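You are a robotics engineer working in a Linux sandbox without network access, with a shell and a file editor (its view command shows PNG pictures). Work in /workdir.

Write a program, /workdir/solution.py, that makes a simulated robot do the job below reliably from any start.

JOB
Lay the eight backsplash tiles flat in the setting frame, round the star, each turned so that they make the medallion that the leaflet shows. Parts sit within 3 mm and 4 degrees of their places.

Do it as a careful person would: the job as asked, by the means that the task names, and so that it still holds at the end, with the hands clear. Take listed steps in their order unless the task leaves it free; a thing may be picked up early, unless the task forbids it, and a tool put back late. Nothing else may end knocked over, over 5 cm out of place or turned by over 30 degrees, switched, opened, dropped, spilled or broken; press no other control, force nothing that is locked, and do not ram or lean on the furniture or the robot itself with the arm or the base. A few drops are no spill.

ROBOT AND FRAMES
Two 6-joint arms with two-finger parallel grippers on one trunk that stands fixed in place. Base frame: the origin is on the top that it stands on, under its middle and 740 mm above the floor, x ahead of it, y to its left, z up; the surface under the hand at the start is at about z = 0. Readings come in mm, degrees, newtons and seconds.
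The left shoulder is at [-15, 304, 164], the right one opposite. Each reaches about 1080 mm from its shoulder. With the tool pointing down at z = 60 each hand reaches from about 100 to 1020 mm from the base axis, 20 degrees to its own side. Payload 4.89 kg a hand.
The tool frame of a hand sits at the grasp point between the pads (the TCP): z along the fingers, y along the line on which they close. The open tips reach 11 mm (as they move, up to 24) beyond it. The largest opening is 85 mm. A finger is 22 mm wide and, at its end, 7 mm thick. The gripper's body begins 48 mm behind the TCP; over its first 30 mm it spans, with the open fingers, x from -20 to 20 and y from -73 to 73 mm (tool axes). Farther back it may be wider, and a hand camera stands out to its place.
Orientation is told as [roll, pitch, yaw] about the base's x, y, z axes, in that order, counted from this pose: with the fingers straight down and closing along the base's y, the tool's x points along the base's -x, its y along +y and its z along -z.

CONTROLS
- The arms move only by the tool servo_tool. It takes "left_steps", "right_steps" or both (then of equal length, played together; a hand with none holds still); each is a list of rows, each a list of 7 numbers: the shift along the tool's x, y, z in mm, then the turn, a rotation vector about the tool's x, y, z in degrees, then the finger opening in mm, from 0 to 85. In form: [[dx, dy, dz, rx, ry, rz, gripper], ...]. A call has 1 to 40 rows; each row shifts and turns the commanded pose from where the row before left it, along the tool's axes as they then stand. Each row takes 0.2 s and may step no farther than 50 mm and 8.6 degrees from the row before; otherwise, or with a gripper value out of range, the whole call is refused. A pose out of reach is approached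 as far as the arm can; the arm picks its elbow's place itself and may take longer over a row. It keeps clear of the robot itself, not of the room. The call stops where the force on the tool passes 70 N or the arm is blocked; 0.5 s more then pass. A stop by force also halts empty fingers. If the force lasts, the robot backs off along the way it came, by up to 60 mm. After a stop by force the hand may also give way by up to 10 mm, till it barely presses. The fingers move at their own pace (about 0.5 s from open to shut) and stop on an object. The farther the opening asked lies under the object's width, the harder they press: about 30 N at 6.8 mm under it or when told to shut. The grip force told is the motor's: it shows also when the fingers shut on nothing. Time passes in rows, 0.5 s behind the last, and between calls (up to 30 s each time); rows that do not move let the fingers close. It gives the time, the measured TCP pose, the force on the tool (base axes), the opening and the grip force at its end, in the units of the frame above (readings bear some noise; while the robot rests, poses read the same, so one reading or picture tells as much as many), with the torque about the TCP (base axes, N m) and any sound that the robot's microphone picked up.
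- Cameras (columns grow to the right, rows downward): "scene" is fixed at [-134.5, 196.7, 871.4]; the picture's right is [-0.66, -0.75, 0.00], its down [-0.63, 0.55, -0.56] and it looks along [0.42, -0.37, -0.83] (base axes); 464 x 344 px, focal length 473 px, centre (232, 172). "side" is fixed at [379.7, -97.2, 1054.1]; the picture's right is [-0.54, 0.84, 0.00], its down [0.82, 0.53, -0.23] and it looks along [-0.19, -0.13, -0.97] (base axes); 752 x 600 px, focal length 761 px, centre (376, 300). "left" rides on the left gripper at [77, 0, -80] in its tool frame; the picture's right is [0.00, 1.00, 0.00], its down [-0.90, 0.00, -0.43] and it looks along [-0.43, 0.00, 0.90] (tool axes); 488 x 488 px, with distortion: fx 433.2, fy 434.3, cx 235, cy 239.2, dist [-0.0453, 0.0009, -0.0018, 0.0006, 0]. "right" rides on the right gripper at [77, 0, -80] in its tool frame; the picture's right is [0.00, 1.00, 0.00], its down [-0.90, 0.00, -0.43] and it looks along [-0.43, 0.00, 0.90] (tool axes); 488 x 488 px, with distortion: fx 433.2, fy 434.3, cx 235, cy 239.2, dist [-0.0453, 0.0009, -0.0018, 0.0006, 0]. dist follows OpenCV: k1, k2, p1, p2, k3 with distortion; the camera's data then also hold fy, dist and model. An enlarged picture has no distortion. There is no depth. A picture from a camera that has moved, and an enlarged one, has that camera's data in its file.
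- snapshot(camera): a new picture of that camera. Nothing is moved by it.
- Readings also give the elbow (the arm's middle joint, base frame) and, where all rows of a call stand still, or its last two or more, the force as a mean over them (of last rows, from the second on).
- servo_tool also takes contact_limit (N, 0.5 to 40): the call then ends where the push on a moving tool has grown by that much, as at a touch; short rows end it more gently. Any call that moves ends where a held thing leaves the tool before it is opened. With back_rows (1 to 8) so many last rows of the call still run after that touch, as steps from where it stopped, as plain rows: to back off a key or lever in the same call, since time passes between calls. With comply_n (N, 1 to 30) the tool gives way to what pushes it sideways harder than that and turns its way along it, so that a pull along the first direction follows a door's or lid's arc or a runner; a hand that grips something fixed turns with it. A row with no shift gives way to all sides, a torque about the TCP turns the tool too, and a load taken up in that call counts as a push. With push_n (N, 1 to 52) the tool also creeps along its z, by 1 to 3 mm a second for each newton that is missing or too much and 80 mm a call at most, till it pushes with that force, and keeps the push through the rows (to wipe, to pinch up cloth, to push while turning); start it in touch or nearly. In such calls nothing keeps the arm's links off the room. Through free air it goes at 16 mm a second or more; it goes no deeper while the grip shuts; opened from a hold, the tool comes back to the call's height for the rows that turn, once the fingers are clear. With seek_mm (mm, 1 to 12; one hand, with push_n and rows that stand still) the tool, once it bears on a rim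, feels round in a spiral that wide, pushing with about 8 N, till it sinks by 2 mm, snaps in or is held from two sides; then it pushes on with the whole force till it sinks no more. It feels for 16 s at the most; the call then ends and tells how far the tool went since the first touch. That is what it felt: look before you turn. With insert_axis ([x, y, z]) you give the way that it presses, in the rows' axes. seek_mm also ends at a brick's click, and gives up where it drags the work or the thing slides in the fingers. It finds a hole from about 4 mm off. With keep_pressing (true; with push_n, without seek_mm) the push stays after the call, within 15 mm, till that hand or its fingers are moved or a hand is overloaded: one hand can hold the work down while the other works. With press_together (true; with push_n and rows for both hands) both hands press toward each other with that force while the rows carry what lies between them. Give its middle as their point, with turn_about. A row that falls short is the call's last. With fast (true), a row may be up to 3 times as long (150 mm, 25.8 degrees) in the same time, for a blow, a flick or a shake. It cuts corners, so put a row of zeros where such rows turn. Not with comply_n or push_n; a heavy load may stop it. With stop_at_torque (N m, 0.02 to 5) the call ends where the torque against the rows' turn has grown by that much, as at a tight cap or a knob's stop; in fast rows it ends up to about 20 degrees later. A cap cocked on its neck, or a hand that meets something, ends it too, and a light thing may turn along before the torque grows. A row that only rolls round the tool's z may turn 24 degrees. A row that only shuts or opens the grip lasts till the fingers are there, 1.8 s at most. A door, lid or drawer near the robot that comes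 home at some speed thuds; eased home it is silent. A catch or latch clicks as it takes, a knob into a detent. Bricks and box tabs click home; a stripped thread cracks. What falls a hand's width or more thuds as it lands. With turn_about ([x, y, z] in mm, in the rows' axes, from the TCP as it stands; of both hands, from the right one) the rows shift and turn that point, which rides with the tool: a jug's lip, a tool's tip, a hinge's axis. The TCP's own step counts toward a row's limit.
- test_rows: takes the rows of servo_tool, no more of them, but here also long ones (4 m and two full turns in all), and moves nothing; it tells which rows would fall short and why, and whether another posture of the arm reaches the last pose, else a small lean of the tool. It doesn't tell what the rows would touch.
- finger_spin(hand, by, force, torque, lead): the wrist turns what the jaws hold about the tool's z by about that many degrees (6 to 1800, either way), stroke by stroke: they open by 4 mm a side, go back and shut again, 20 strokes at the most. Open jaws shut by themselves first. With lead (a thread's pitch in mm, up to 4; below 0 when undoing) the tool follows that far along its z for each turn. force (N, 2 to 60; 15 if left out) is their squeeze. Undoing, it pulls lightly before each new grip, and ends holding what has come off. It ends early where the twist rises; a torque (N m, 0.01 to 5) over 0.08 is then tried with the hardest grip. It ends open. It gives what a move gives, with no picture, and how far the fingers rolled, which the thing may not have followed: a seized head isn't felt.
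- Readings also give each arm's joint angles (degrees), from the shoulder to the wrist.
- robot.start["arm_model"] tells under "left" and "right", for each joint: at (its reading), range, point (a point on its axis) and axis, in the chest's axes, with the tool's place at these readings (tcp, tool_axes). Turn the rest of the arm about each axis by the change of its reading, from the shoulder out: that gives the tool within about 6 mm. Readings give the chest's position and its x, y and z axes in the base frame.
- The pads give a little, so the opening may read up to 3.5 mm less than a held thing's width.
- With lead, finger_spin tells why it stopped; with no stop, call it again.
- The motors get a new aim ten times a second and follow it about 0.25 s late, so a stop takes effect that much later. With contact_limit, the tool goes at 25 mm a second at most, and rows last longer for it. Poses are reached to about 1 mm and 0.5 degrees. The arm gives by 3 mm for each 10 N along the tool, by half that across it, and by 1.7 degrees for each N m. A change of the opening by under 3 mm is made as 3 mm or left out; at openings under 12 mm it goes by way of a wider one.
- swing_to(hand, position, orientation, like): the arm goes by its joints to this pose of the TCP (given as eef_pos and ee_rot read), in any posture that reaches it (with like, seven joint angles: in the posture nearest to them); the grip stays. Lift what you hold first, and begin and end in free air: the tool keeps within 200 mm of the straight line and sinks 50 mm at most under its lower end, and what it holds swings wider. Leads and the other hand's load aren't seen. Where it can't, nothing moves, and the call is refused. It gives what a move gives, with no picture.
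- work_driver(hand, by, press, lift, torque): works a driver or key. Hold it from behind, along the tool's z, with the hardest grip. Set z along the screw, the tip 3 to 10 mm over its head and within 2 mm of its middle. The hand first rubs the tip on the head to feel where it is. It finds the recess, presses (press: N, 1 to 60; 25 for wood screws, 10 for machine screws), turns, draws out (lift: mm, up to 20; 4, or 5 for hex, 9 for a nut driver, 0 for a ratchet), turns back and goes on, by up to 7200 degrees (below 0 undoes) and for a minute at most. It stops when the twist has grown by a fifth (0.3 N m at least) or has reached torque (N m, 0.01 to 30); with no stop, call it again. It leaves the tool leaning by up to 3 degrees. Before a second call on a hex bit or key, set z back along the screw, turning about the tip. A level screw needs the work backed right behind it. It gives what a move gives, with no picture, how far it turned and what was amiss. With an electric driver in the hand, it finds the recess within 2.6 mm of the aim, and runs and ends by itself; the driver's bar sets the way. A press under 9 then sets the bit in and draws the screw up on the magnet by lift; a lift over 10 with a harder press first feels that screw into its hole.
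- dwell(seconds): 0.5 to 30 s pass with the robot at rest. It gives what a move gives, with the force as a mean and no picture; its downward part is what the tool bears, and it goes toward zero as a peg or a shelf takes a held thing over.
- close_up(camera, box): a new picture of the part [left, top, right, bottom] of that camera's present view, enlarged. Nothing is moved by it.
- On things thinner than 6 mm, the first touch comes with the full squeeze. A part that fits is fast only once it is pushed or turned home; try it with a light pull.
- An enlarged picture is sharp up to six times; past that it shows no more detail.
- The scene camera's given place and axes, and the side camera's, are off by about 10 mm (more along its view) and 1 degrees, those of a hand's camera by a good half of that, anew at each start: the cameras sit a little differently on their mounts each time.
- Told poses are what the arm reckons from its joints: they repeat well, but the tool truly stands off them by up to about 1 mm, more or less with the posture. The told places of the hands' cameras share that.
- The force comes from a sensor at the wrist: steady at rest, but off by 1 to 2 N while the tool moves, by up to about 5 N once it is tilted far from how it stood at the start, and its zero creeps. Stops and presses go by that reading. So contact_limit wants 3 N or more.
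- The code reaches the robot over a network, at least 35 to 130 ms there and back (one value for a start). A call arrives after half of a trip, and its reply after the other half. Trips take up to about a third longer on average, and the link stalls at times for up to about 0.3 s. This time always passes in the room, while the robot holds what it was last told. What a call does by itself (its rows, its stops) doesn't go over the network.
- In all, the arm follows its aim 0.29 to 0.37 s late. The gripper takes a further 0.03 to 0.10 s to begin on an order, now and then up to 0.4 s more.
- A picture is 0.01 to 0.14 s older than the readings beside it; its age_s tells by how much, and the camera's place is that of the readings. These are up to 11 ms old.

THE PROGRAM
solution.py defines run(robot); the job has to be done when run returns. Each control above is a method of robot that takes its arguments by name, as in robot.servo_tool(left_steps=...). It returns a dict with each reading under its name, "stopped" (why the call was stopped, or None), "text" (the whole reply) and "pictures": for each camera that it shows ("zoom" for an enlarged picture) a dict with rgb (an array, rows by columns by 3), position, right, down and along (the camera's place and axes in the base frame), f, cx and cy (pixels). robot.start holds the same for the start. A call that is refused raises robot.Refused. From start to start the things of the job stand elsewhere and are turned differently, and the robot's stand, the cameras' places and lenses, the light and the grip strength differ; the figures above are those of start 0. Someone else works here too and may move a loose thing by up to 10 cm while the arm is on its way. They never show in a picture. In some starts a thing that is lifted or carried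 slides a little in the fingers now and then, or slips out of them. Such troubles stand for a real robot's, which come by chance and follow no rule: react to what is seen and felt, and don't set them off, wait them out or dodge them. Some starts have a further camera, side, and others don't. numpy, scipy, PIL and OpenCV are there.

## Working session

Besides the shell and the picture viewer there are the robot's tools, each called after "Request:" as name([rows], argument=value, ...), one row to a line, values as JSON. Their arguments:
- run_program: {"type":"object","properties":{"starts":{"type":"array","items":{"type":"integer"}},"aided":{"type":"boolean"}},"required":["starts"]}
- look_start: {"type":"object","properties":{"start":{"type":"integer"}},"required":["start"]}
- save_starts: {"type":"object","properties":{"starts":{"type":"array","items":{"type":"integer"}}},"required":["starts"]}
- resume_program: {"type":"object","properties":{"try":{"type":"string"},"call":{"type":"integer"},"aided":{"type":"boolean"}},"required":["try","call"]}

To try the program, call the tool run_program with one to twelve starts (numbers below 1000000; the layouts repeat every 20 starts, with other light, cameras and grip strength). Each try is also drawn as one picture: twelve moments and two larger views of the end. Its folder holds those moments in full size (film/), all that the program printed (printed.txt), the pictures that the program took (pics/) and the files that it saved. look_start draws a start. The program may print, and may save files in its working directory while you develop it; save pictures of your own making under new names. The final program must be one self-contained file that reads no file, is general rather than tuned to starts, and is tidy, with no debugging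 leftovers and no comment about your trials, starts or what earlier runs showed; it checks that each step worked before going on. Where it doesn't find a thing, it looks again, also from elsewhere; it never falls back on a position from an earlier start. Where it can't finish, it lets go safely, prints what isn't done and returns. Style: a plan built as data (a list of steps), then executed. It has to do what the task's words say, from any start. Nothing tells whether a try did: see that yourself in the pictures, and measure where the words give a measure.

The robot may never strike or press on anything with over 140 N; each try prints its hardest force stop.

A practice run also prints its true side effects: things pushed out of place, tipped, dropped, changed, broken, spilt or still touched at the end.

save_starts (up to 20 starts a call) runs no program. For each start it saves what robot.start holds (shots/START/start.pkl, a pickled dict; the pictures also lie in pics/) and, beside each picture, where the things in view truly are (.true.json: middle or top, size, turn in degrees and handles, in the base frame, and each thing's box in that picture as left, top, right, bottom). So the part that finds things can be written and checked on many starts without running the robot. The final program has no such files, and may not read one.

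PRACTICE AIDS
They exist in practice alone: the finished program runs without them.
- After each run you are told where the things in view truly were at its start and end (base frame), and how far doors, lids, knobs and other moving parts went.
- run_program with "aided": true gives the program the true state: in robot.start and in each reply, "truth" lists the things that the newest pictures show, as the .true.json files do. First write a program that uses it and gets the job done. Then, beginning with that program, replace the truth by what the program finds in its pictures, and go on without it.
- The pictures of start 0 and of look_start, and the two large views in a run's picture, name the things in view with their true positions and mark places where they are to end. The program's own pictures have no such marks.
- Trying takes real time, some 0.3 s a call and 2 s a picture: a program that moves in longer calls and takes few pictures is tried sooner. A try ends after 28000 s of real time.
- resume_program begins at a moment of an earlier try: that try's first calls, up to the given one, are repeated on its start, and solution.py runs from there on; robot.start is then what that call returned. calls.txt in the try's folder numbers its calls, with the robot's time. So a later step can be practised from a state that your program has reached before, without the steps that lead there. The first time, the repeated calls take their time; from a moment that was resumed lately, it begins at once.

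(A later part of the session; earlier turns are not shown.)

View /workdir/pics/sides.png

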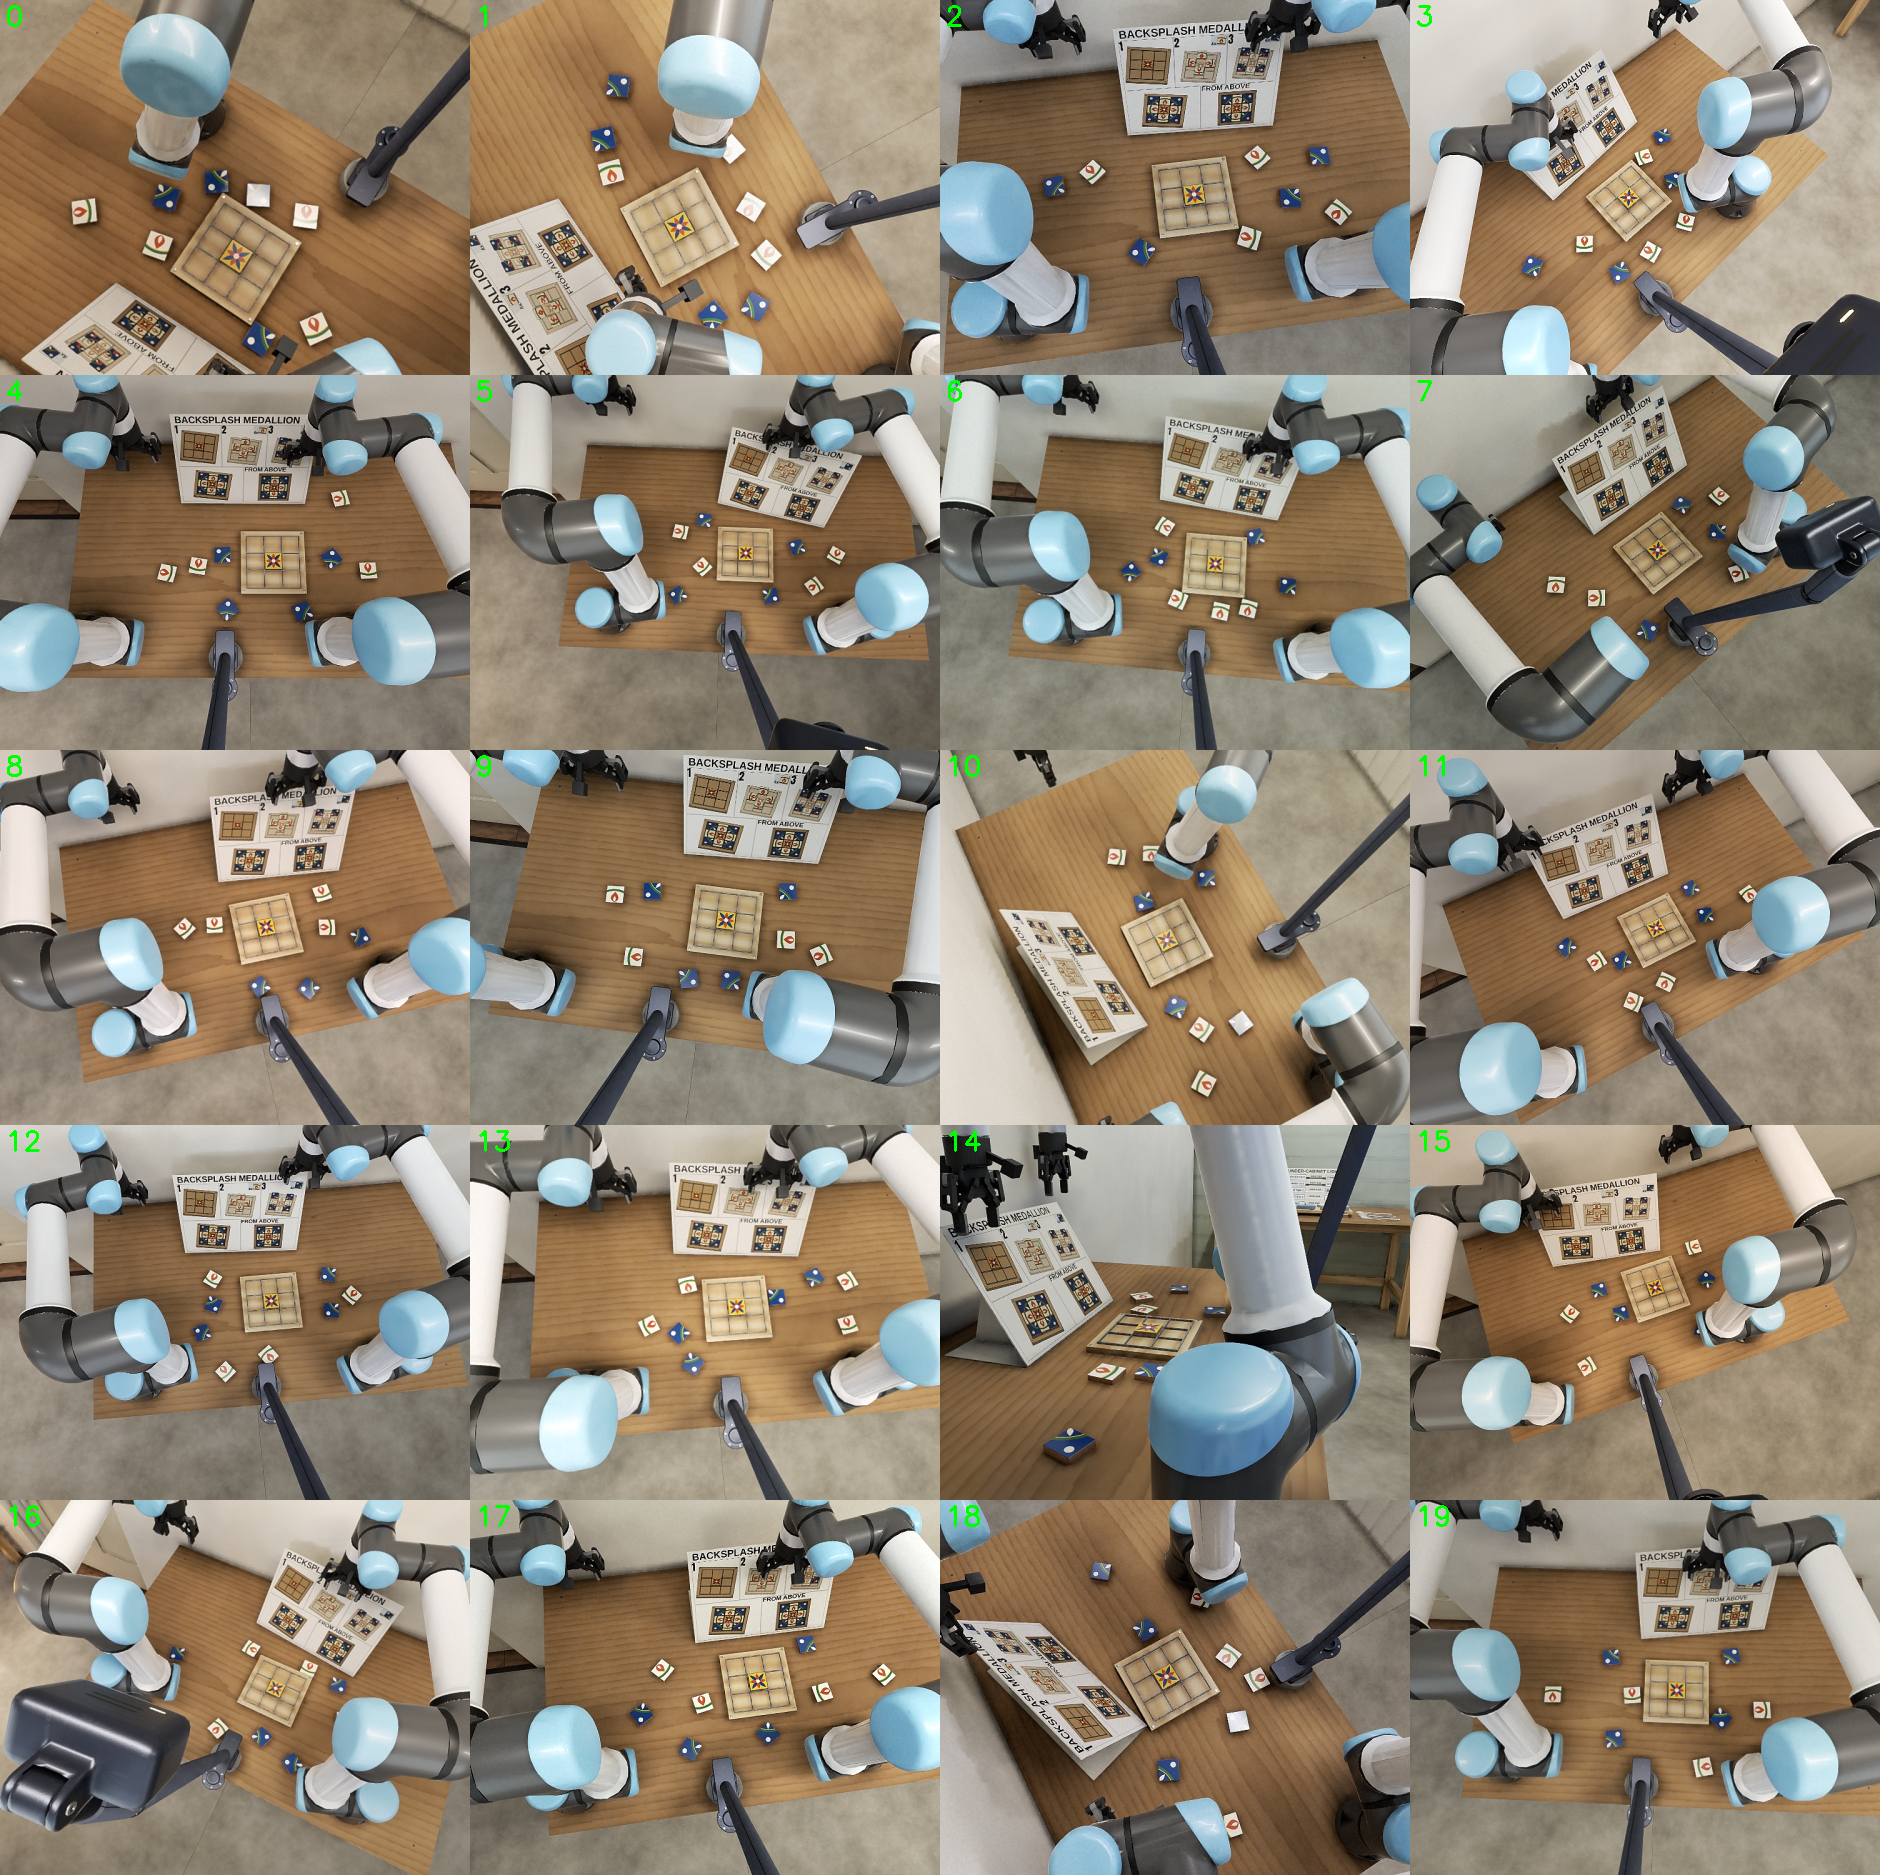

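View /workdir/pics/rights.png

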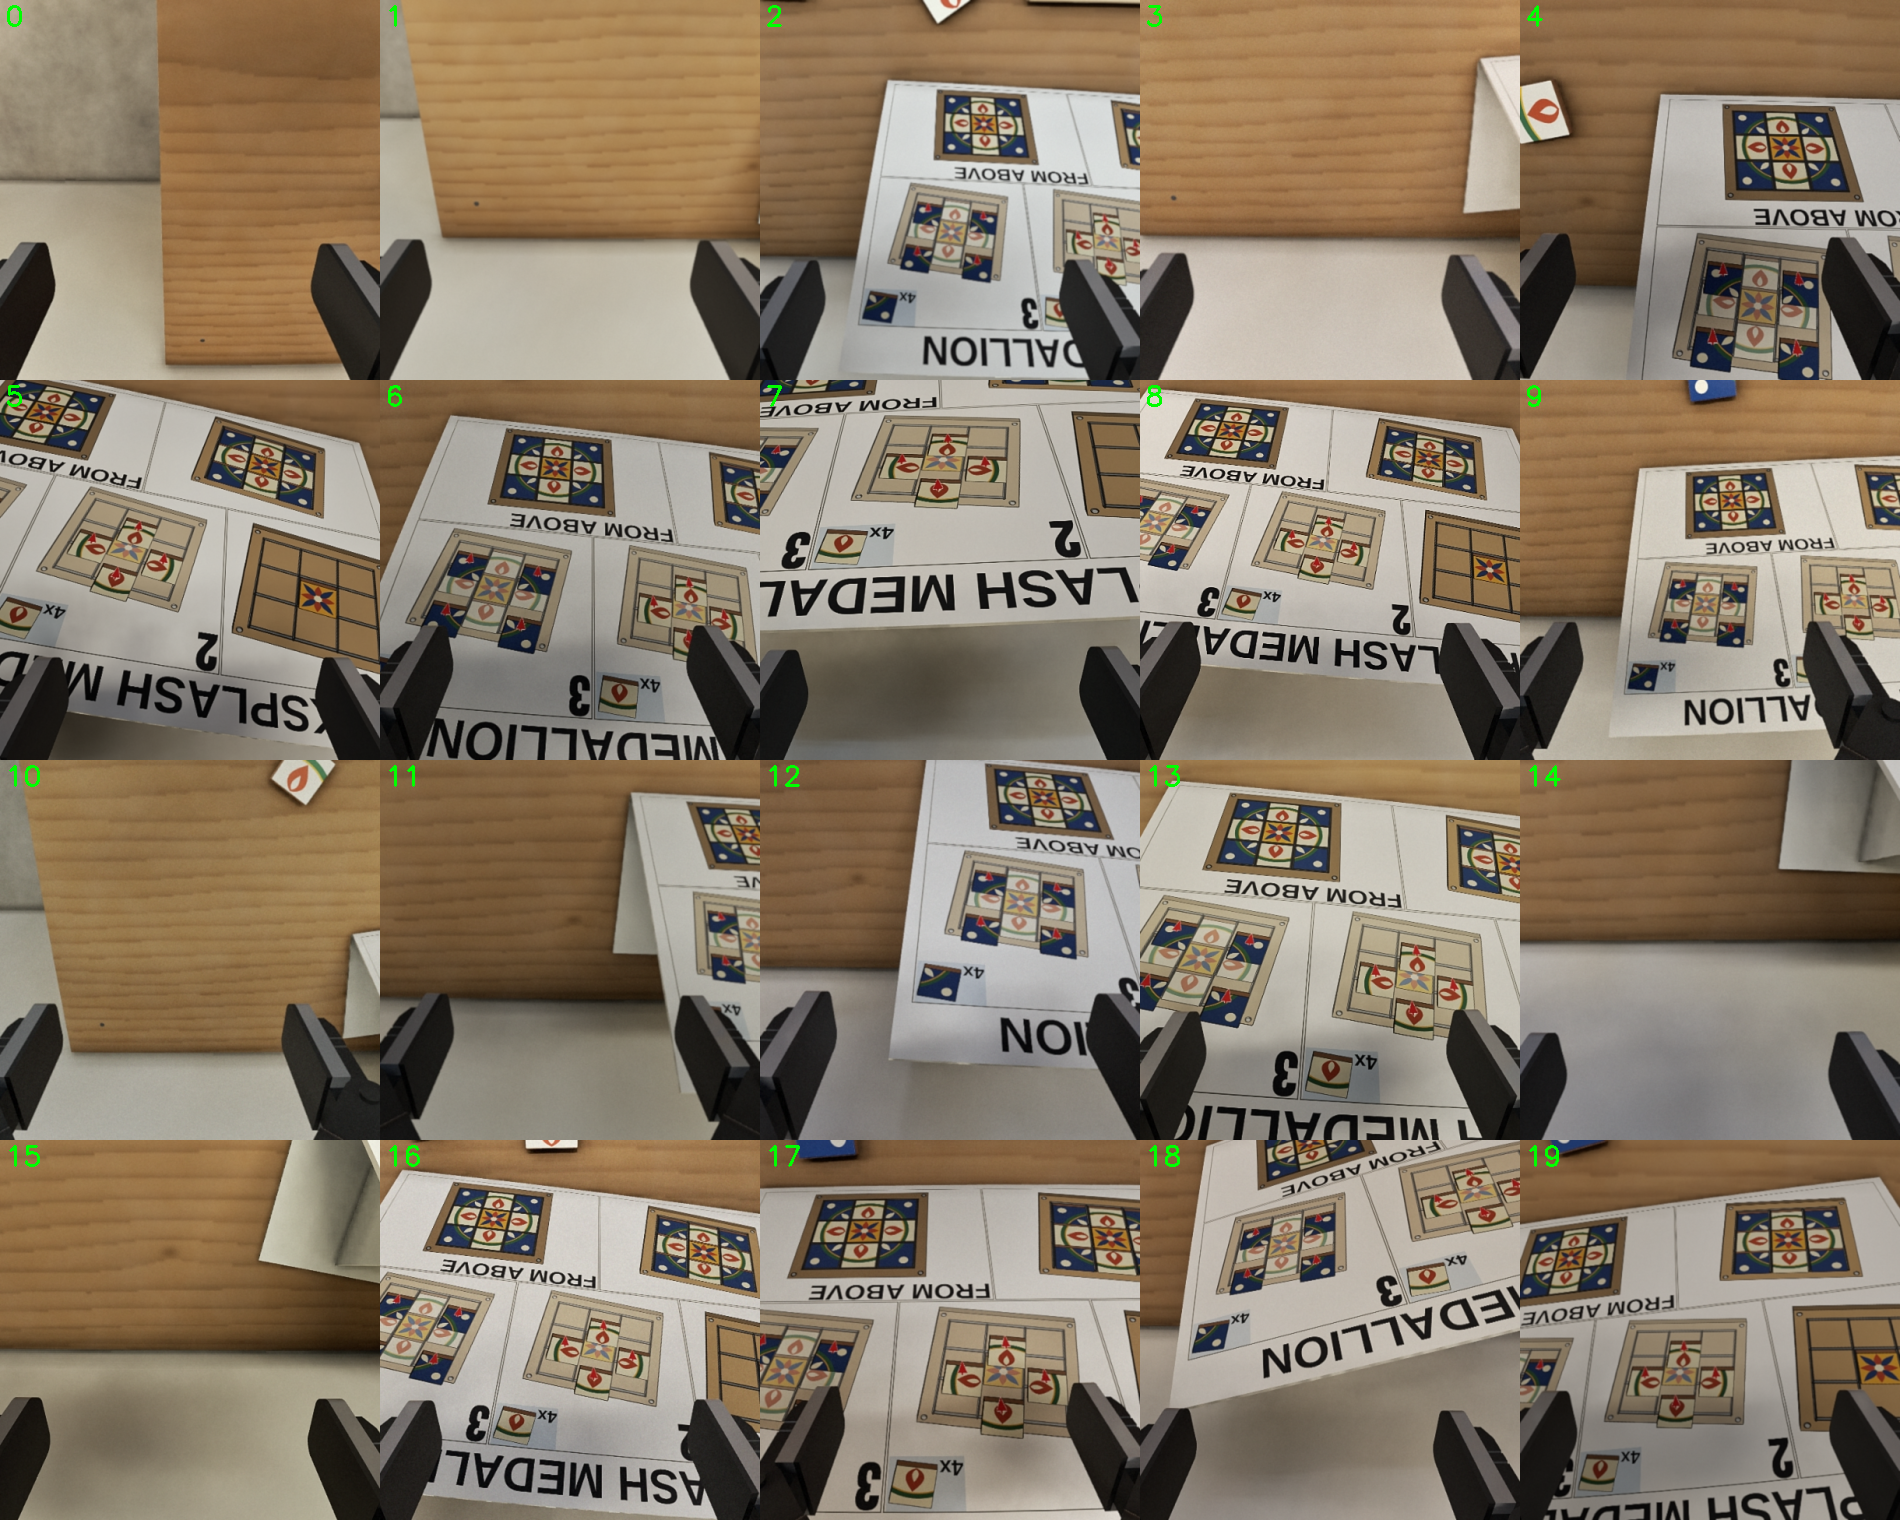

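Request:
look_start(start=5)

```text
time_s: 0.0
left_eef_pos: [659.4, 397.7, 305.7]
left_ee_rot: [0.0, 0.0, 0.0]
left_wrist_force: [0.0, 0.0, 0.0]
left_moment: [0.0, 0.0, 0.0]
left_gripper_width: 85.3
left_gripper_force: 0.0
left_joint angles: [-10.8, 12.7, 0.0, 81.8, 94.6, 90.0, -10.8]
left_elbow: [152.8, 430.9, 579.1]
right_eef_pos: [546.6, -125.9, 310.0]
right_ee_rot: [0.1, 0.0, -0.1]
right_wrist_force: [0.0, 0.0, 0.0]
right_moment: [0.0, 0.0, 0.0]
right_gripper_width: 85.3
right_gripper_force: 0.0
right_joint angles: [17.5, 8.3, 0.0, 86.4, 94.8, 89.9, 17.5]
right_elbow: [117.0, -394.9, 585.0]
chest position: [0.2, 0.0, 164.2]
chest axes: [[1.0, -0.0002, 0.0], [0.0002, 1.0, 0.0], [0.0, 0.0, 1.0]]
pictures: runs/002_start5/pics/000_scene.png, runs/002_start5/pics/000_right.png, runs/002_start5/pics/000_left.png, runs/002_start5/pics/000_side.png
```

View /workdir/runs/002_start5/pics/000_side.png

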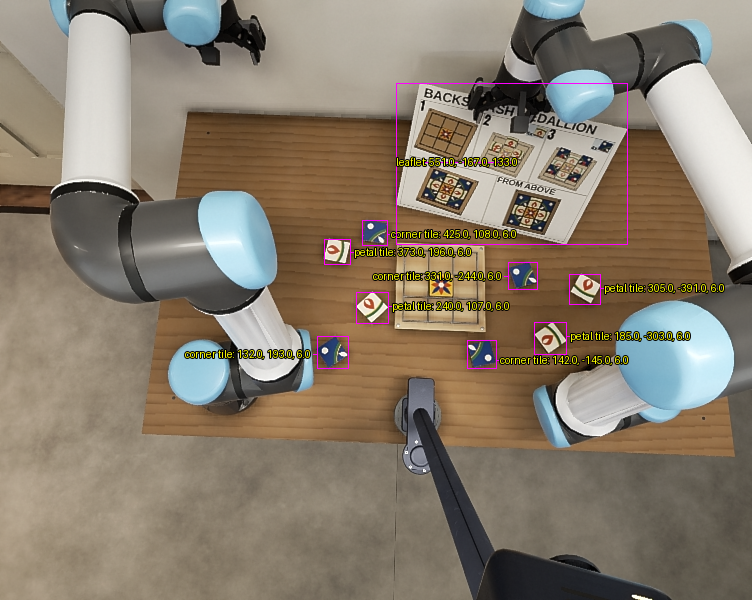

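```bash
cd /workdir; python3 -c "
import cv2,numpy as np
a=cv2.imread('shots/4/pics/000_right.png')[120:270,240:460]
b=cv2.imread('shots/14/pics/000_side.png')[300:450,210:430]
cv2.imwrite('pics/z.png',np.hstack([cv2.resize(a,None,fx=4,fy=4,interpolation=cv2.INTER_CUBIC),cv2.resize(b,None,fx=4,fy=4,interpolation=cv2.INTER_CUBIC)]))
"
```

```text
(no output)
```

View /workdir/pics/z.png

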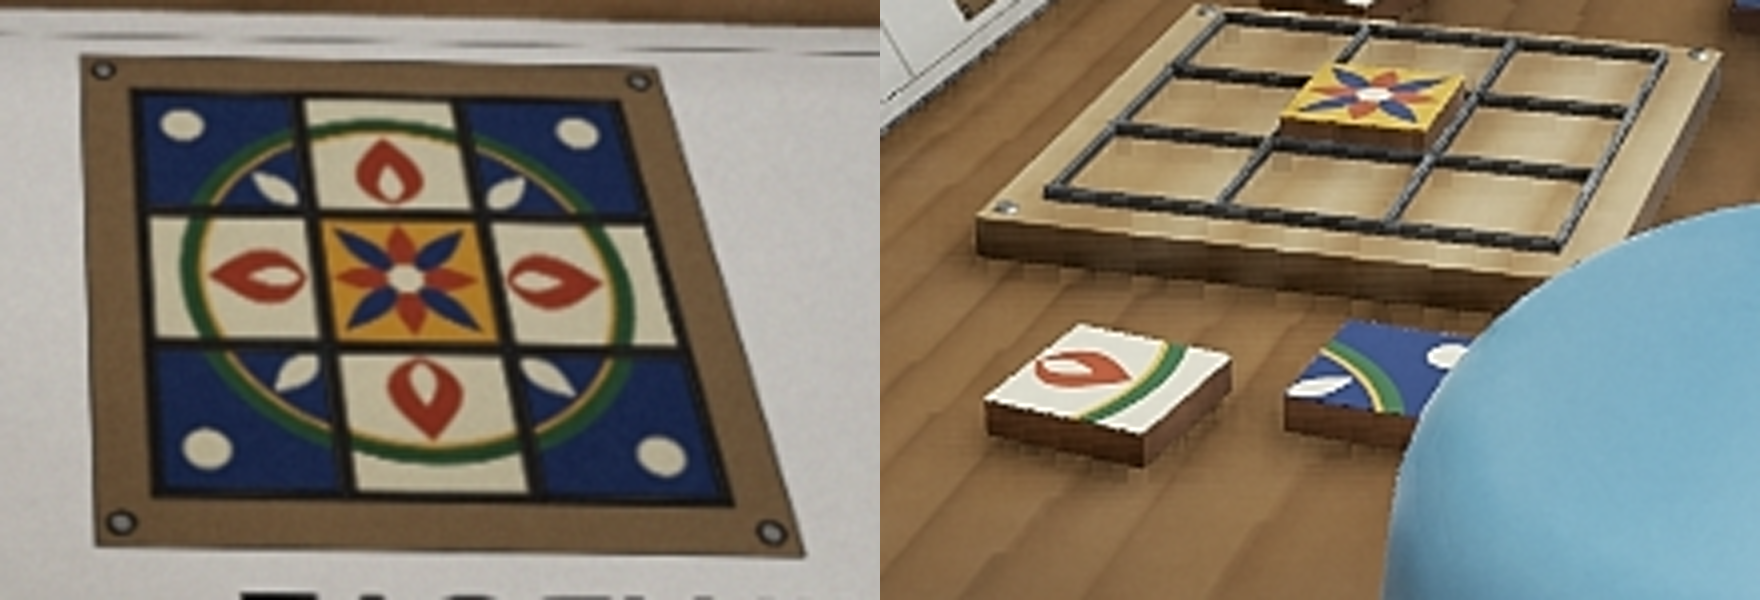

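```bash
mkdir -p /workdir/dev; cd /workdir; cat > dev/base.py <<'EOF'
import numpy as np, cv2, time, pickle
from scipy.spatial.transform import Rotation as Rot
R0=np.diag([-1.,1,-1])
def rot(r=0,p=0,y=0): return Rot.from_euler('xyz',[r,p,y],degrees=True).as_matrix()@R0
class H:
    def __init__(s,robot):
        s.r=robot; s.last=robot.start; s.g={'left':85,'right':85}
    def pose(s,h): return np.array(s.last[h+'_eef_pos'],float),rot(*s.last[h+'_ee_rot'])
    def rows(s,p0,Ra,p1,Rb,g,step=45,ang=8):
        rv=Rot.from_matrix(Ra.T@Rb).as_rotvec(degrees=True)
        n=max(1,int(np.ceil(max(np.linalg.norm(p1-p0)/step,np.linalg.norm(rv)/ang))))
        out=[];R=Ra
        for i in range(n):
            out.append([*map(float,R.T@(p1-p0)/n),*map(float,rv/n),float(g)])
            R=R@Rot.from_rotvec(rv/n,degrees=True).as_matrix()
        return out
    def go(s,h,pts,g=None,step=45,quiet=False,**kw):
        if g is not None: s.g[h]=g
        p,R=s.pose(h); rows=[]
        for q,e in pts:
            q=np.array(q,float); Q=rot(*e)
            rows+=s.rows(p,R,q,Q,s.g[h],step); p,R=q,Q
        for i in range(0,len(rows),40):
            t=time.time()
            s.last=s.r.servo_tool(**{h+'_steps':rows[i:i+40]},**kw)
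        L=s.last
        if not quiet: print(h,'->',pts[-1],'|',L[h+'_eef_pos'],L[h+'_ee_rot'],'F',L[h+'_wrist_force'],'w',L[h+'_gripper_width'],L[h+'_gripper_force'],'q',L[h+'_joint angles'],L['stopped'],list(L['pictures']),'t',L['time_s'],round(time.time()-t,1))
        return L
    def test(s,h,pts):
        p,R=s.pose(h); rows=[]
        for q,e in pts:
            q=np.array(q,float); Q=rot(*e)
            rows+=s.rows(p,R,q,Q,s.g[h],2000,170); p,R=q,Q
        return s.r.test_rows(**{h+'_steps':rows})
EOF
cat dev/base.py > solution.py; cat >> solution.py <<'EOF'
def run(robot):
    h=H(robot)
    print([a for a in dir(robot) if not a.startswith('_')])
    p,_=h.pose('left')
    L=h.go('left',[((p[0],p[1],380),(0,0,0)),((400,450,380),(0,0,0))])
    print(L['text']); print(L.keys())
    h.go('right',[((400,-500,380),(0,0,0)),((270,-150,380),(0,25,0))])
    h.go('right',[((270,-150,250),(0,25,0))])
    h.go('right',[((270,-150,150),(0,0,0))])
    h.go('right',[((294,-149,60),(0,0,0))])
    h.go('right',[((294,-149,100),(0,0,90))])
    L=robot.close_up(camera='right',box=[150,150,350,350]); print(L['text'],{k:(v if k!='rgb' else v.shape) for k,v in L['pictures']['zoom'].items()})
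    L=robot.snapshot(camera='right'); print(L['text'],L.keys())
    for tgt in [(177,-280,25),(152,-183,25),(135,-69,25),(89,-25,25),(61,134,25),(269,-354,25),(27,-255,25),(20,0,25),(0,0,300)]:
        for yaw in (0,90):
            print(tgt,yaw,h.test('right',[((tgt[0],tgt[1],max(100,tgt[2])),(0,0,yaw)),(tgt,(0,0,yaw))])['text'])
EOF
```

```text
(no output)
```

Request:
run_program(starts=[0])

```text
start 0: the program ran to its end; ended at 16 s after 26 calls; force stops 0; side effects: none; picture: runs/003_start0/film.png
truly, at the start (base frame, mm): petal tile middle [135.0, -69.0, 6.0], turned -65.0 degrees; petal tile middle [395.0, -490.0, 6.0], turned 42.0 degrees; petal tile middle [330.0, 73.0, 6.0], turned -34.0 degrees; petal tile middle [368.0, -308.0, 6.0], turned -76.0 degrees; corner tile middle [177.0, -280.0, 6.0], turned -143.0 degrees; corner tile middle [413.0, -17.0, 6.0], turned 180.0 degrees; corner tile middle [152.0, -183.0, 6.0], turned -60.0 degrees; corner tile middle [269.0, -354.0, 6.0], turned -73.0 degrees; leaflet middle [574.0, -126.0, 133.0], turned -89.0 degrees
truly, at the end (base frame, mm): petal tile middle [135.0, -69.0, 6.0], turned -65.0 degrees; petal tile middle [395.0, -490.0, 6.0], turned 42.0 degrees; petal tile middle [330.0, 73.0, 6.0], turned -34.0 degrees; petal tile middle [368.0, -308.0, 6.0], turned -76.0 degrees; corner tile middle [177.0, -280.0, 6.0], turned -143.0 degrees; corner tile middle [413.0, -17.0, 6.0], turned 180.0 degrees; corner tile middle [152.0, -183.0, 6.0], turned -60.0 degrees; corner tile middle [269.0, -354.0, 6.0], turned -73.0 degrees; leaflet middle [574.0, -126.0, 133.0], turned -89.0 degrees
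2, -183, 25) 90 every row is in reach
(135, -69, 25) 0 every row is in reach
(135, -69, 25) 90 every row is in reach
(89, -25, 25) 0 right hand would fall short: row 2 (row 2: the arm would meet the robot's body; short by 64.0 mm and 0.0 degrees; no clear posture reaches the last pose from here; it does with the tool turned by [-11.0, 11.0, 0.0] degrees about the base axes)
(89, -25, 25) 90 right hand would fall short: row 2 (row 2: the arm would meet the robot's body; short by 46.0 mm and 0.0 degrees; no clear posture reaches the last pose from here)
(61, 134, 25) 0 every row is in reach
(61, 134, 25) 90 every row is in reach
(269, -354, 25) 0 right hand would fall short: row 2 (row 2: the arm would meet the robot's body; short by 60.0 mm and 0.0 degrees; no clear posture reaches the last pose from here; it does with the tool turned by [-11.0, 11.0, 0.0] degrees about the base axes)
(269, -354, 25) 90 right hand would fall short: row 2 (row 2: the arm would meet the robot's body; short by 32.0 mm and 0.0 degrees; no clear posture reaches the last pose from here; it does with the tool turned by [-11.0, -11.0, 0.0] degrees about the base axes)
(27, -255, 25) 0 right hand would fall short: row 1, 2 (row 1: the arm would meet the robot's body; short by 112.0 mm and 35.0 degrees; no clear posture reaches the last pose from here; it does with the tool turned by [-30.0, 0.0, 0.0] degrees about the base axes)
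(27, -255, 25) 90 right hand would fall short: row 1, 2 (row 1: the arm would meet the robot's body; short by 84.0 mm and 0.0 degrees; no clear posture reaches the last pose from here; it does with the tool turned by [-21.0, -21.0, 0.0] degrees about the base axes)
(20, 0, 25) 0 right hand would fall short: row 1, 2 (row 1: the arm would meet the robot's body; short by 39.0 mm and 11.0 degrees; no clear posture reaches the last pose from here)
(20, 0, 25) 90 right hand would fall short: row 1, 2 (row 1: the arm would meet the robot's body; short by 65.0 mm and 0.0 degrees; no clear posture reaches the last pose from here)
(0, 0, 300) 0 right hand would fall short: row 1, 2 (row 1: the arm would meet the robot's body; short by 44.0 mm and 10.0 degrees; no clear posture reaches the last pose from here; it does with the tool turned by [-21.0, 21.0, 0.0] degrees about the base axes)
(0, 0, 300) 90 right hand would fall short: row 1, 2 (row 1: the arm would meet the robot's body; short by 54.0 mm and 0.0 degrees; no clear posture reaches the last pose from here)
```

```bash
cd /workdir; head -c 5000 runs/003_start0/printed.txt; ls runs/003_start0 runs/003_start0/pics; cat runs/003_start0/calls.txt | head -12
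```

```text
['Refused', 'start']
left -> ((400, 450, 380), (0, 0, 0)) | [399.1, 449.0, 379.5] [-0.3, -0.1, 0.0] F [0.5, -0.7, -0.7] w 85.2 0.0 q [-28.3, -24.0, 0.0, 103.9, 79.8, 89.7, -28.3] None [] t 3.5 2.7
time_s: 3.5
left_eef_pos: [399.1, 449.0, 379.5]
left_ee_rot: [-0.3, -0.1, 0.0]
left_wrist_force: [0.5, -0.7, -0.7]
left_moment: [0.1, 0.07, 0.02]
left_gripper_width: 85.2
left_gripper_force: 0.0
left_joint angles: [-28.3, -24.0, 0.0, 103.9, 79.8, 89.7, -28.3]
left_elbow: [-89.0, 332.0, 552.1]
right_eef_pos: [299.0, -773.0, 297.3]
right_ee_rot: [-0.1, 0.0, 0.0]
right_wrist_force: [0.4, 0.0, 0.2]
right_moment: [0.01, 0.04, 0.0]
right_gripper_width: 85.2
right_gripper_force: 0.0
right_joint angles: [-74.2, -11.6, 0.0, 107.6, 96.1, 90.0, -74.2]
right_elbow: [44.2, -335.9, 580.0]
left joints allow a turn about the tool's z of: [140.0, -200.0]
chest position: [-0.1, -0.1, 164.0]
chest axes: [[1.0, 0.0001, 0.0], [-0.0001, 1.0, 0.0], [0.0, 0.0, 1.0]]
dict_keys(['stopped', 'text', 'time_s', 'left_eef_pos', 'left_ee_rot', 'left_wrist_force', 'left_moment', 'left_gripper_width', 'left_gripper_force', 'left_joint angles', 'left_elbow', 'right_eef_pos', 'right_ee_rot', 'right_wrist_force', 'right_moment', 'right_gripper_width', 'right_gripper_force', 'right_joint angles', 'right_elbow', "left joints allow a turn about the tool's z of", 'chest position', 'chest axes', 'pictures'])
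right -> ((270, -150, 380), (0, 25, 0)) | [269.6, -150.6, 379.9] [-0.5, 24.9, -0.1] F [1.8, 0.6, 1.4] w 85.2 0.0 q [22.1, -12.0, 0.0, 93.3, 57.8, 81.3, 20.3] None [] t 7.3 2.8
right -> ((270, -150, 250), (0, 25, 0)) | [270.0, -148.5, 250.1] [0.3, 25.2, 0.1] F [2.0, 0.8, 0.8] w 85.2 0.0 q [21.9, -11.7, 0.0, 112.2, 77.0, 80.6, 19.9] None [] t 8.7 1.7
right -> ((270, -150, 150), (0, 0, 0)) | [270.3, -150.0, 150.5] [0.2, 0.0, -0.2] F [0.0, 0.4, 0.3] w 85.2 0.1 q [28.9, -18.8, 0.0, 135.2, 116.5, 89.8, 29.1] None [] t 10.2 1.1
right -> ((294, -149, 60), (0, 0, 0)) | [293.9, -148.6, 59.0] [-0.1, -0.1, 0.2] F [0.6, 0.3, 1.0] w 85.2 0.0 q [27.3, -4.8, 0.0, 141.8, 137.0, 90.1, 27.2] None [] t 11.5 1.1
right -> ((294, -149, 100), (0, 0, 90)) | [293.7, -148.6, 99.8] [-0.2, -0.2, 90.0] F [0.4, 0.1, -0.5] w 85.2 0.2 q [27.2, -10.7, 0.0, 138.5, 128.0, 89.9, -62.8] None [] t 14.6 2.3
2.42 times; it has an f, cx and cy of its own {'position': array([ 293.6, -226. ,  179. ]), 'right': array([-1.e+00, -3.e-04, -6.e-04]), 'down': array([-5.000e-04,  9.017e-01,  4.325e-01]), 'along': array([ 5.000e-04,  4.325e-01, -9.016e-01]), 'f': 1050.0, 'cx': 207.3, 'cy': 217.0, 'age_s': 0.047, 'rgb': (488, 488, 3)}
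taken dict_keys(['stopped', 'text', 'taken', 'pictures'])
(177, -280, 25) 0 right hand would fall short: row 1, 2 (row 1: the arm would meet the robot's body; short by 37.0 mm and 18.0 degrees; no clear posture reaches the last pose from here; it does with the tool turned by [-30.0, 0.0, 0.0] degrees about the base axes)
(177, -280, 25) 90 right hand would fall short: row 1, 2 (row 1: the arm would meet the robot's body; short by 29.0 mm and 0.0 degrees; no clear posture reaches the last pose from here; it does with the tool turned by [-11.0, -11.0, 0.0] degrees about the base axes)
(152, -183, 25) 0 every row is in reach
(152, -183, 25) 90 every row is in reach
(135, -69, 25) 0 every row is in reach
(135, -69, 25) 90 every row is in reach
(89, -25, 25) 0 right hand would fall short: row 2 (row 2: the arm would meet the robot's body; short by 64.0 mm and 0.0 degrees; no clear posture reaches the last pose from here; it does with the tool turned by [-11.0, 11.0, 0.0] degrees about the base axes)
(89, -25, 25) 90 right hand would fall short: row 2 (row 2: the arm would meet the robot's body; short by 46.0 mm and 0.0 degrees; no clear posture reaches the last pose from here)
(61, 134, 25) 0 every row is in reach
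(61, 134, 25) 90 every row is in reach
(269, -354, 25) 0 right hand would fall short: row 2 (row 2: the arm would meet the robot's body; short by 60.0 mm and 0.0 degrees; no clear posture reaches the last pose from here; it does with the tool turned by [-11.0, 11.0, 0.0] degrees about the base axes)
(269, -354, 25) 90 right hand would fall short: row 2 (row 2: the arm would meet the robot's body; short by 32.0 mm and 0.0 degrees; no clear posture reaches the last pose from here; it does with the tool turned by [-11.0, -11.0, 0.0] degrees about the base axes)
(27, -255, 25) 0 right hand would fall short: row 1, 2 (row 1: the arm would meet the robot's body; short by 112.0 mm and 35.0 degrees; no clear posture reaches the last pose from here; it does with the tool turned by [-30.0, 0.0, 0.0] degrees about the base axes)
(27, -255, 25) 90 right hand would fall short: row 1, 2 (row 1: the arm would meet the robot's body; short by 84.0 mm and 0.0 degrees; no clear posture reaches the last pose from here; it does with the tool turned by [-21.0, -21.0, 0.0] degrees about the base axes)
(20, 0, 25) 0 right hand would fall short: row 1, 2 (row 1: the arm would meet the robot'sruns/003_start0:
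calls.txt
film
film.png
pics
printed.txt
solution.py

runs/003_start0/pics:
000_left.json
000_left.png
000_right.json
000_right.png
000_scene.json
000_scene.png
000_side.json
000_side.png
009_zoom.json
009_zoom.png
010_right.json
010_right.png
1 3.5 s servo_tool
2 7.3 s servo_tool
3 8.7 s servo_tool
4 10.2 s servo_tool
5 11.5 s servo_tool
6 14.6 s servo_tool
7 14.6 s close_up
8 14.7 s snapshot
9 14.8 s test_rows
10 14.9 s test_rows
11 14.9 s test_rows
12 15.0 s test_rows
```

```bash
cd /workdir; python3 -c "
import cv2,numpy as np
a=cv2.imread('runs/003_start0/pics/010_right.png');b=cv2.imread('runs/003_start0/pics/009_zoom.png')
cv2.imwrite('pics/z.png',cv2.resize(np.hstack([a,b]),None,fx=1.6,fy=1.6,interpolation=cv2.INTER_CUBIC))
"; cat runs/003_start0/pics/009_zoom.json runs/003_start0/pics/010_right.json
```

```text
{"position": [293.6, -226.0, 179.0], "right": [-1.0, -0.0003, -0.0006], "down": [-0.0005, 0.9017, 0.4325], "along": [0.0005, 0.4325, -0.9016], "f": 1050.0, "cx": 207.3, "cy": 217.0, "age_s": 0.047}{"position": [293.5, -226.1, 179.0], "right": [-1.0, 0.0003, -0.0006], "down": [0.0, 0.9016, 0.4325], "along": [0.0008, 0.4325, -0.9016], "f": 433.2, "cx": 235.0, "cy": 239.2, "fy": 434.3, "dist": [-0.0453, 0.0009, -0.0018, 0.0006, 0], "model": "radial", "age_s": 0.037}
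```

View /workdir/pics/z.png

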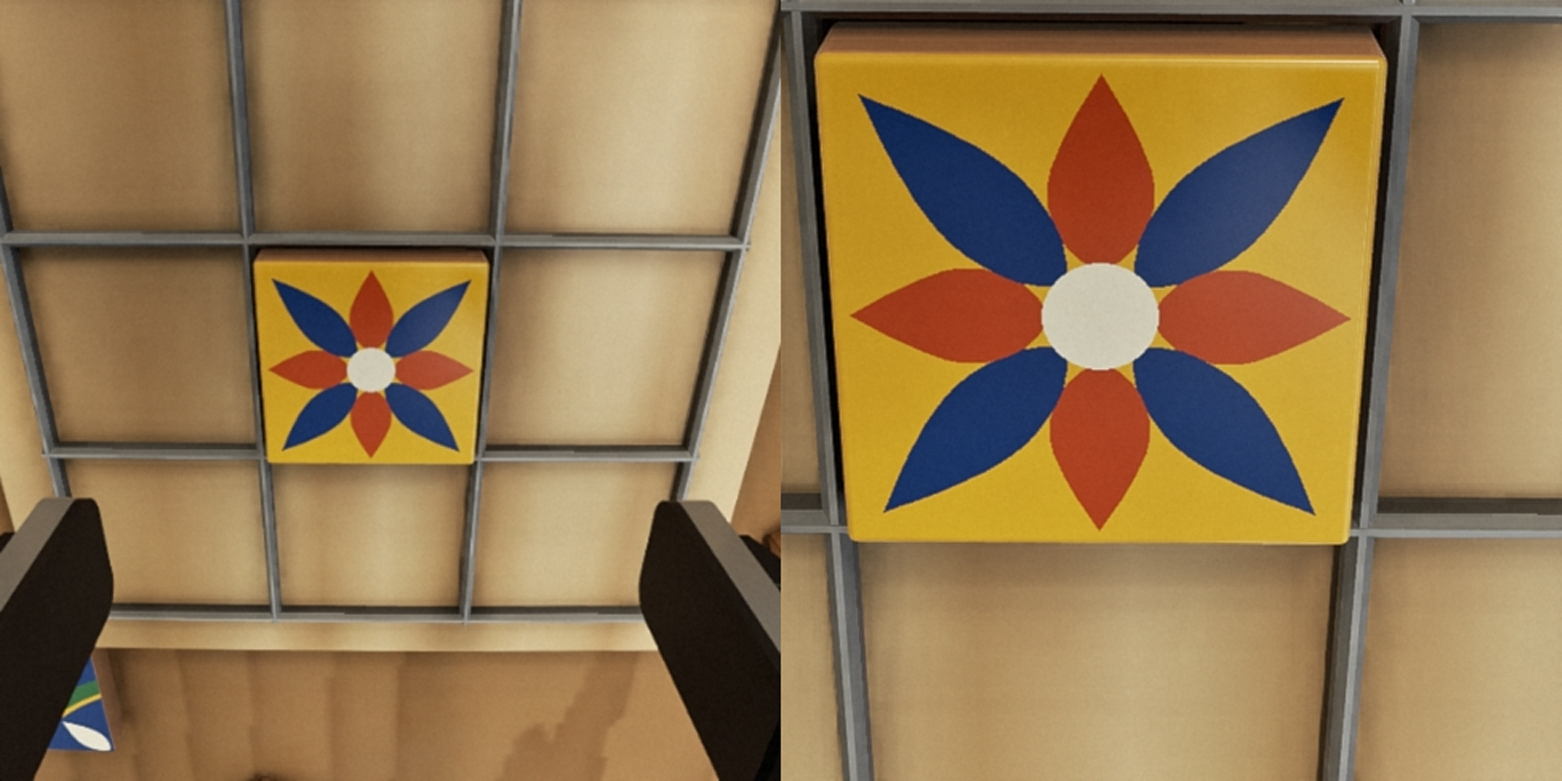

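View /workdir/runs/003_start0/film.png

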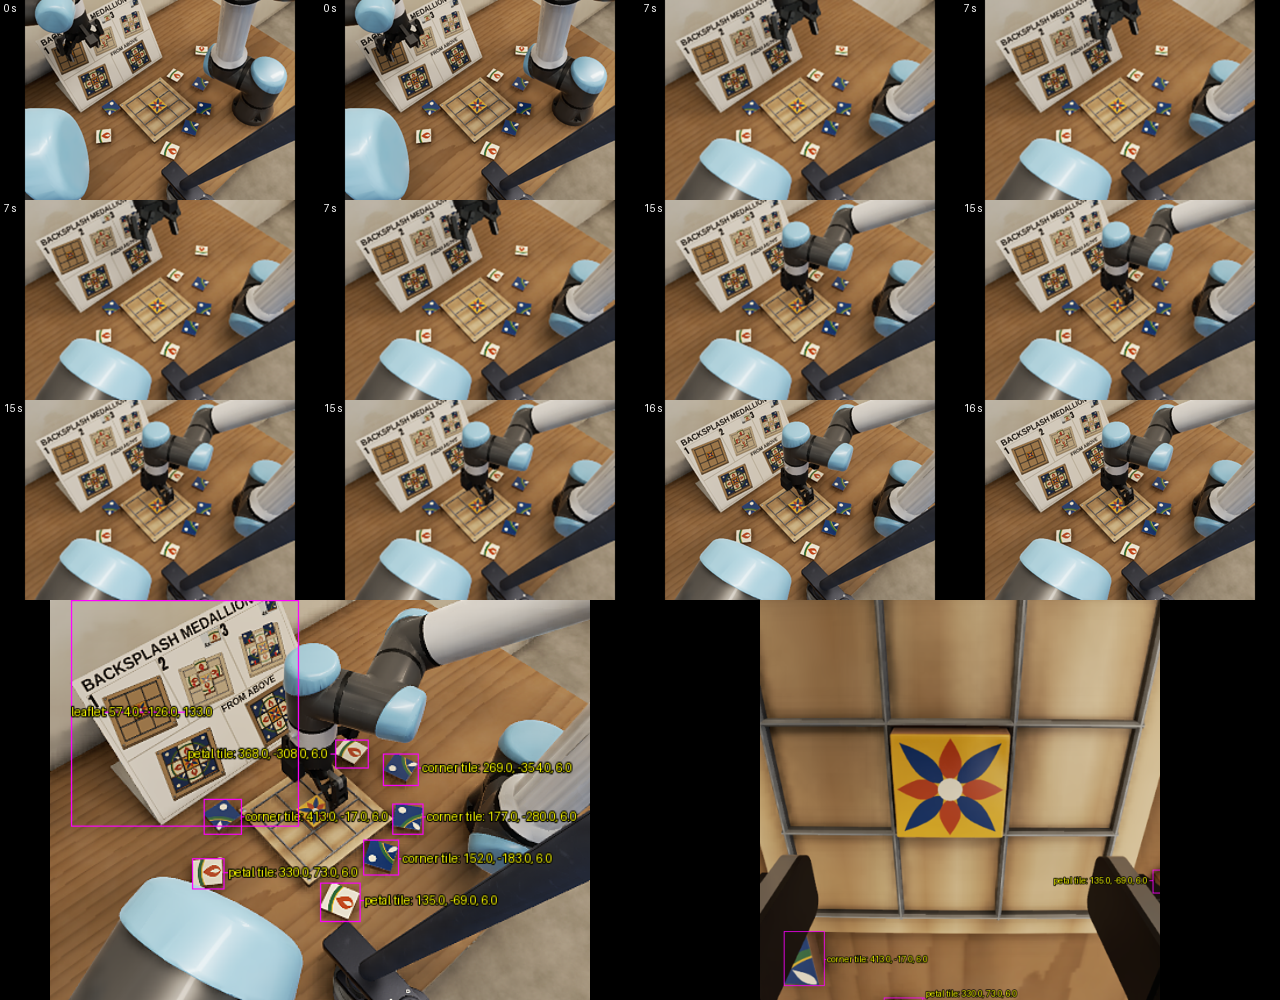

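```bash
cd /workdir; cat dev/base.py > solution.py; cat >> solution.py <<'EOF'
def run(robot):
    h=H(robot)
    p,_=h.pose('left')
    L=h.go('left',[((p[0],p[1],380),(0,0,0)),((400,450,380),(0,0,0))])
    h.go('right',[((400,-500,380),(0,0,0)),((300,-150,380),(0,25,0))])
    def snap(tag):
        L=robot.snapshot(camera='right'); print('SNAP',tag,L['text'])
    def still(): h.last=robot.dwell(seconds=0.5)
    snap('high')
    for pos,e in [((294,-149,200),(0,0,0)),((294,-149,60),(0,0,0)),((294,-149,60),(0,0,90)),((294,-149,60),(0,0,170)),((294,-149,160),(0,0,170)),((294,-149,160),(0,0,90)),((294,-149,160),(0,0,-90)),((294,-149,60),(0,0,-90))]:
        h.go('right',[(pos,e)]); snap(str((pos,e)))
        still(); print('   after dwell',h.last['right_eef_pos'],h.last['right_ee_rot'])
    # tile close-ups
    h.go('right',[((300,-149,120),(0,0,0)),((330+35,73,80),(0,25.4,0))]); snap('petal'); robot.close_up(camera='right',box=[114,114,374,374])
    h.go('right',[((340,0,120),(0,0,0)),((152+35,-183,120),(0,25.4,0)),((152+35,-183,80),(0,25.4,0))]); snap('corner'); robot.close_up(camera='right',box=[114,114,374,374])
    h.go('right',[((294+35,-149,120),(0,25.4,0)),((294+35,-149,95),(0,25.4,0))]); snap('star'); robot.close_up(camera='right',box=[114,114,374,374])
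    # post
    h.go('right',[((250,-100,200),(0,0,0)),((200,-20,200),(0,40,0))]); snap('post')
    h.go('right',[((200,-100,200),(0,0,90)),((170,-100,150),(0,0,140))]); snap('post2')
    h.go('right',[((250,-100,200),(0,0,0))])
    # touches
    def touch(x,y,g,z0,tag):
        h.go('right',[((x,y,70),(0,0,0)),((x,y,z0),(0,0,0))],g=g,quiet=True); still()
        L=h.go('right',[((x,y,z0-25),(0,0,0))],step=1,contact_limit=4,quiet=True)
        print('TOUCH',tag,g,L['right_eef_pos'],L['right_wrist_force'],L['right_gripper_width'],L['stopped'])
        h.go('right',[((x,y,70),(0,0,0))],quiet=True)
    for g in (85,70,60,52,0): touch(240,50,g,30,'table')
    touch(294,-149,0,55,'star')
    touch(294-57,-149,0,45,'pocket')
    touch(294-28.5,-149+57,0,45,'rib')
EOF
```

```text
(no output)
```

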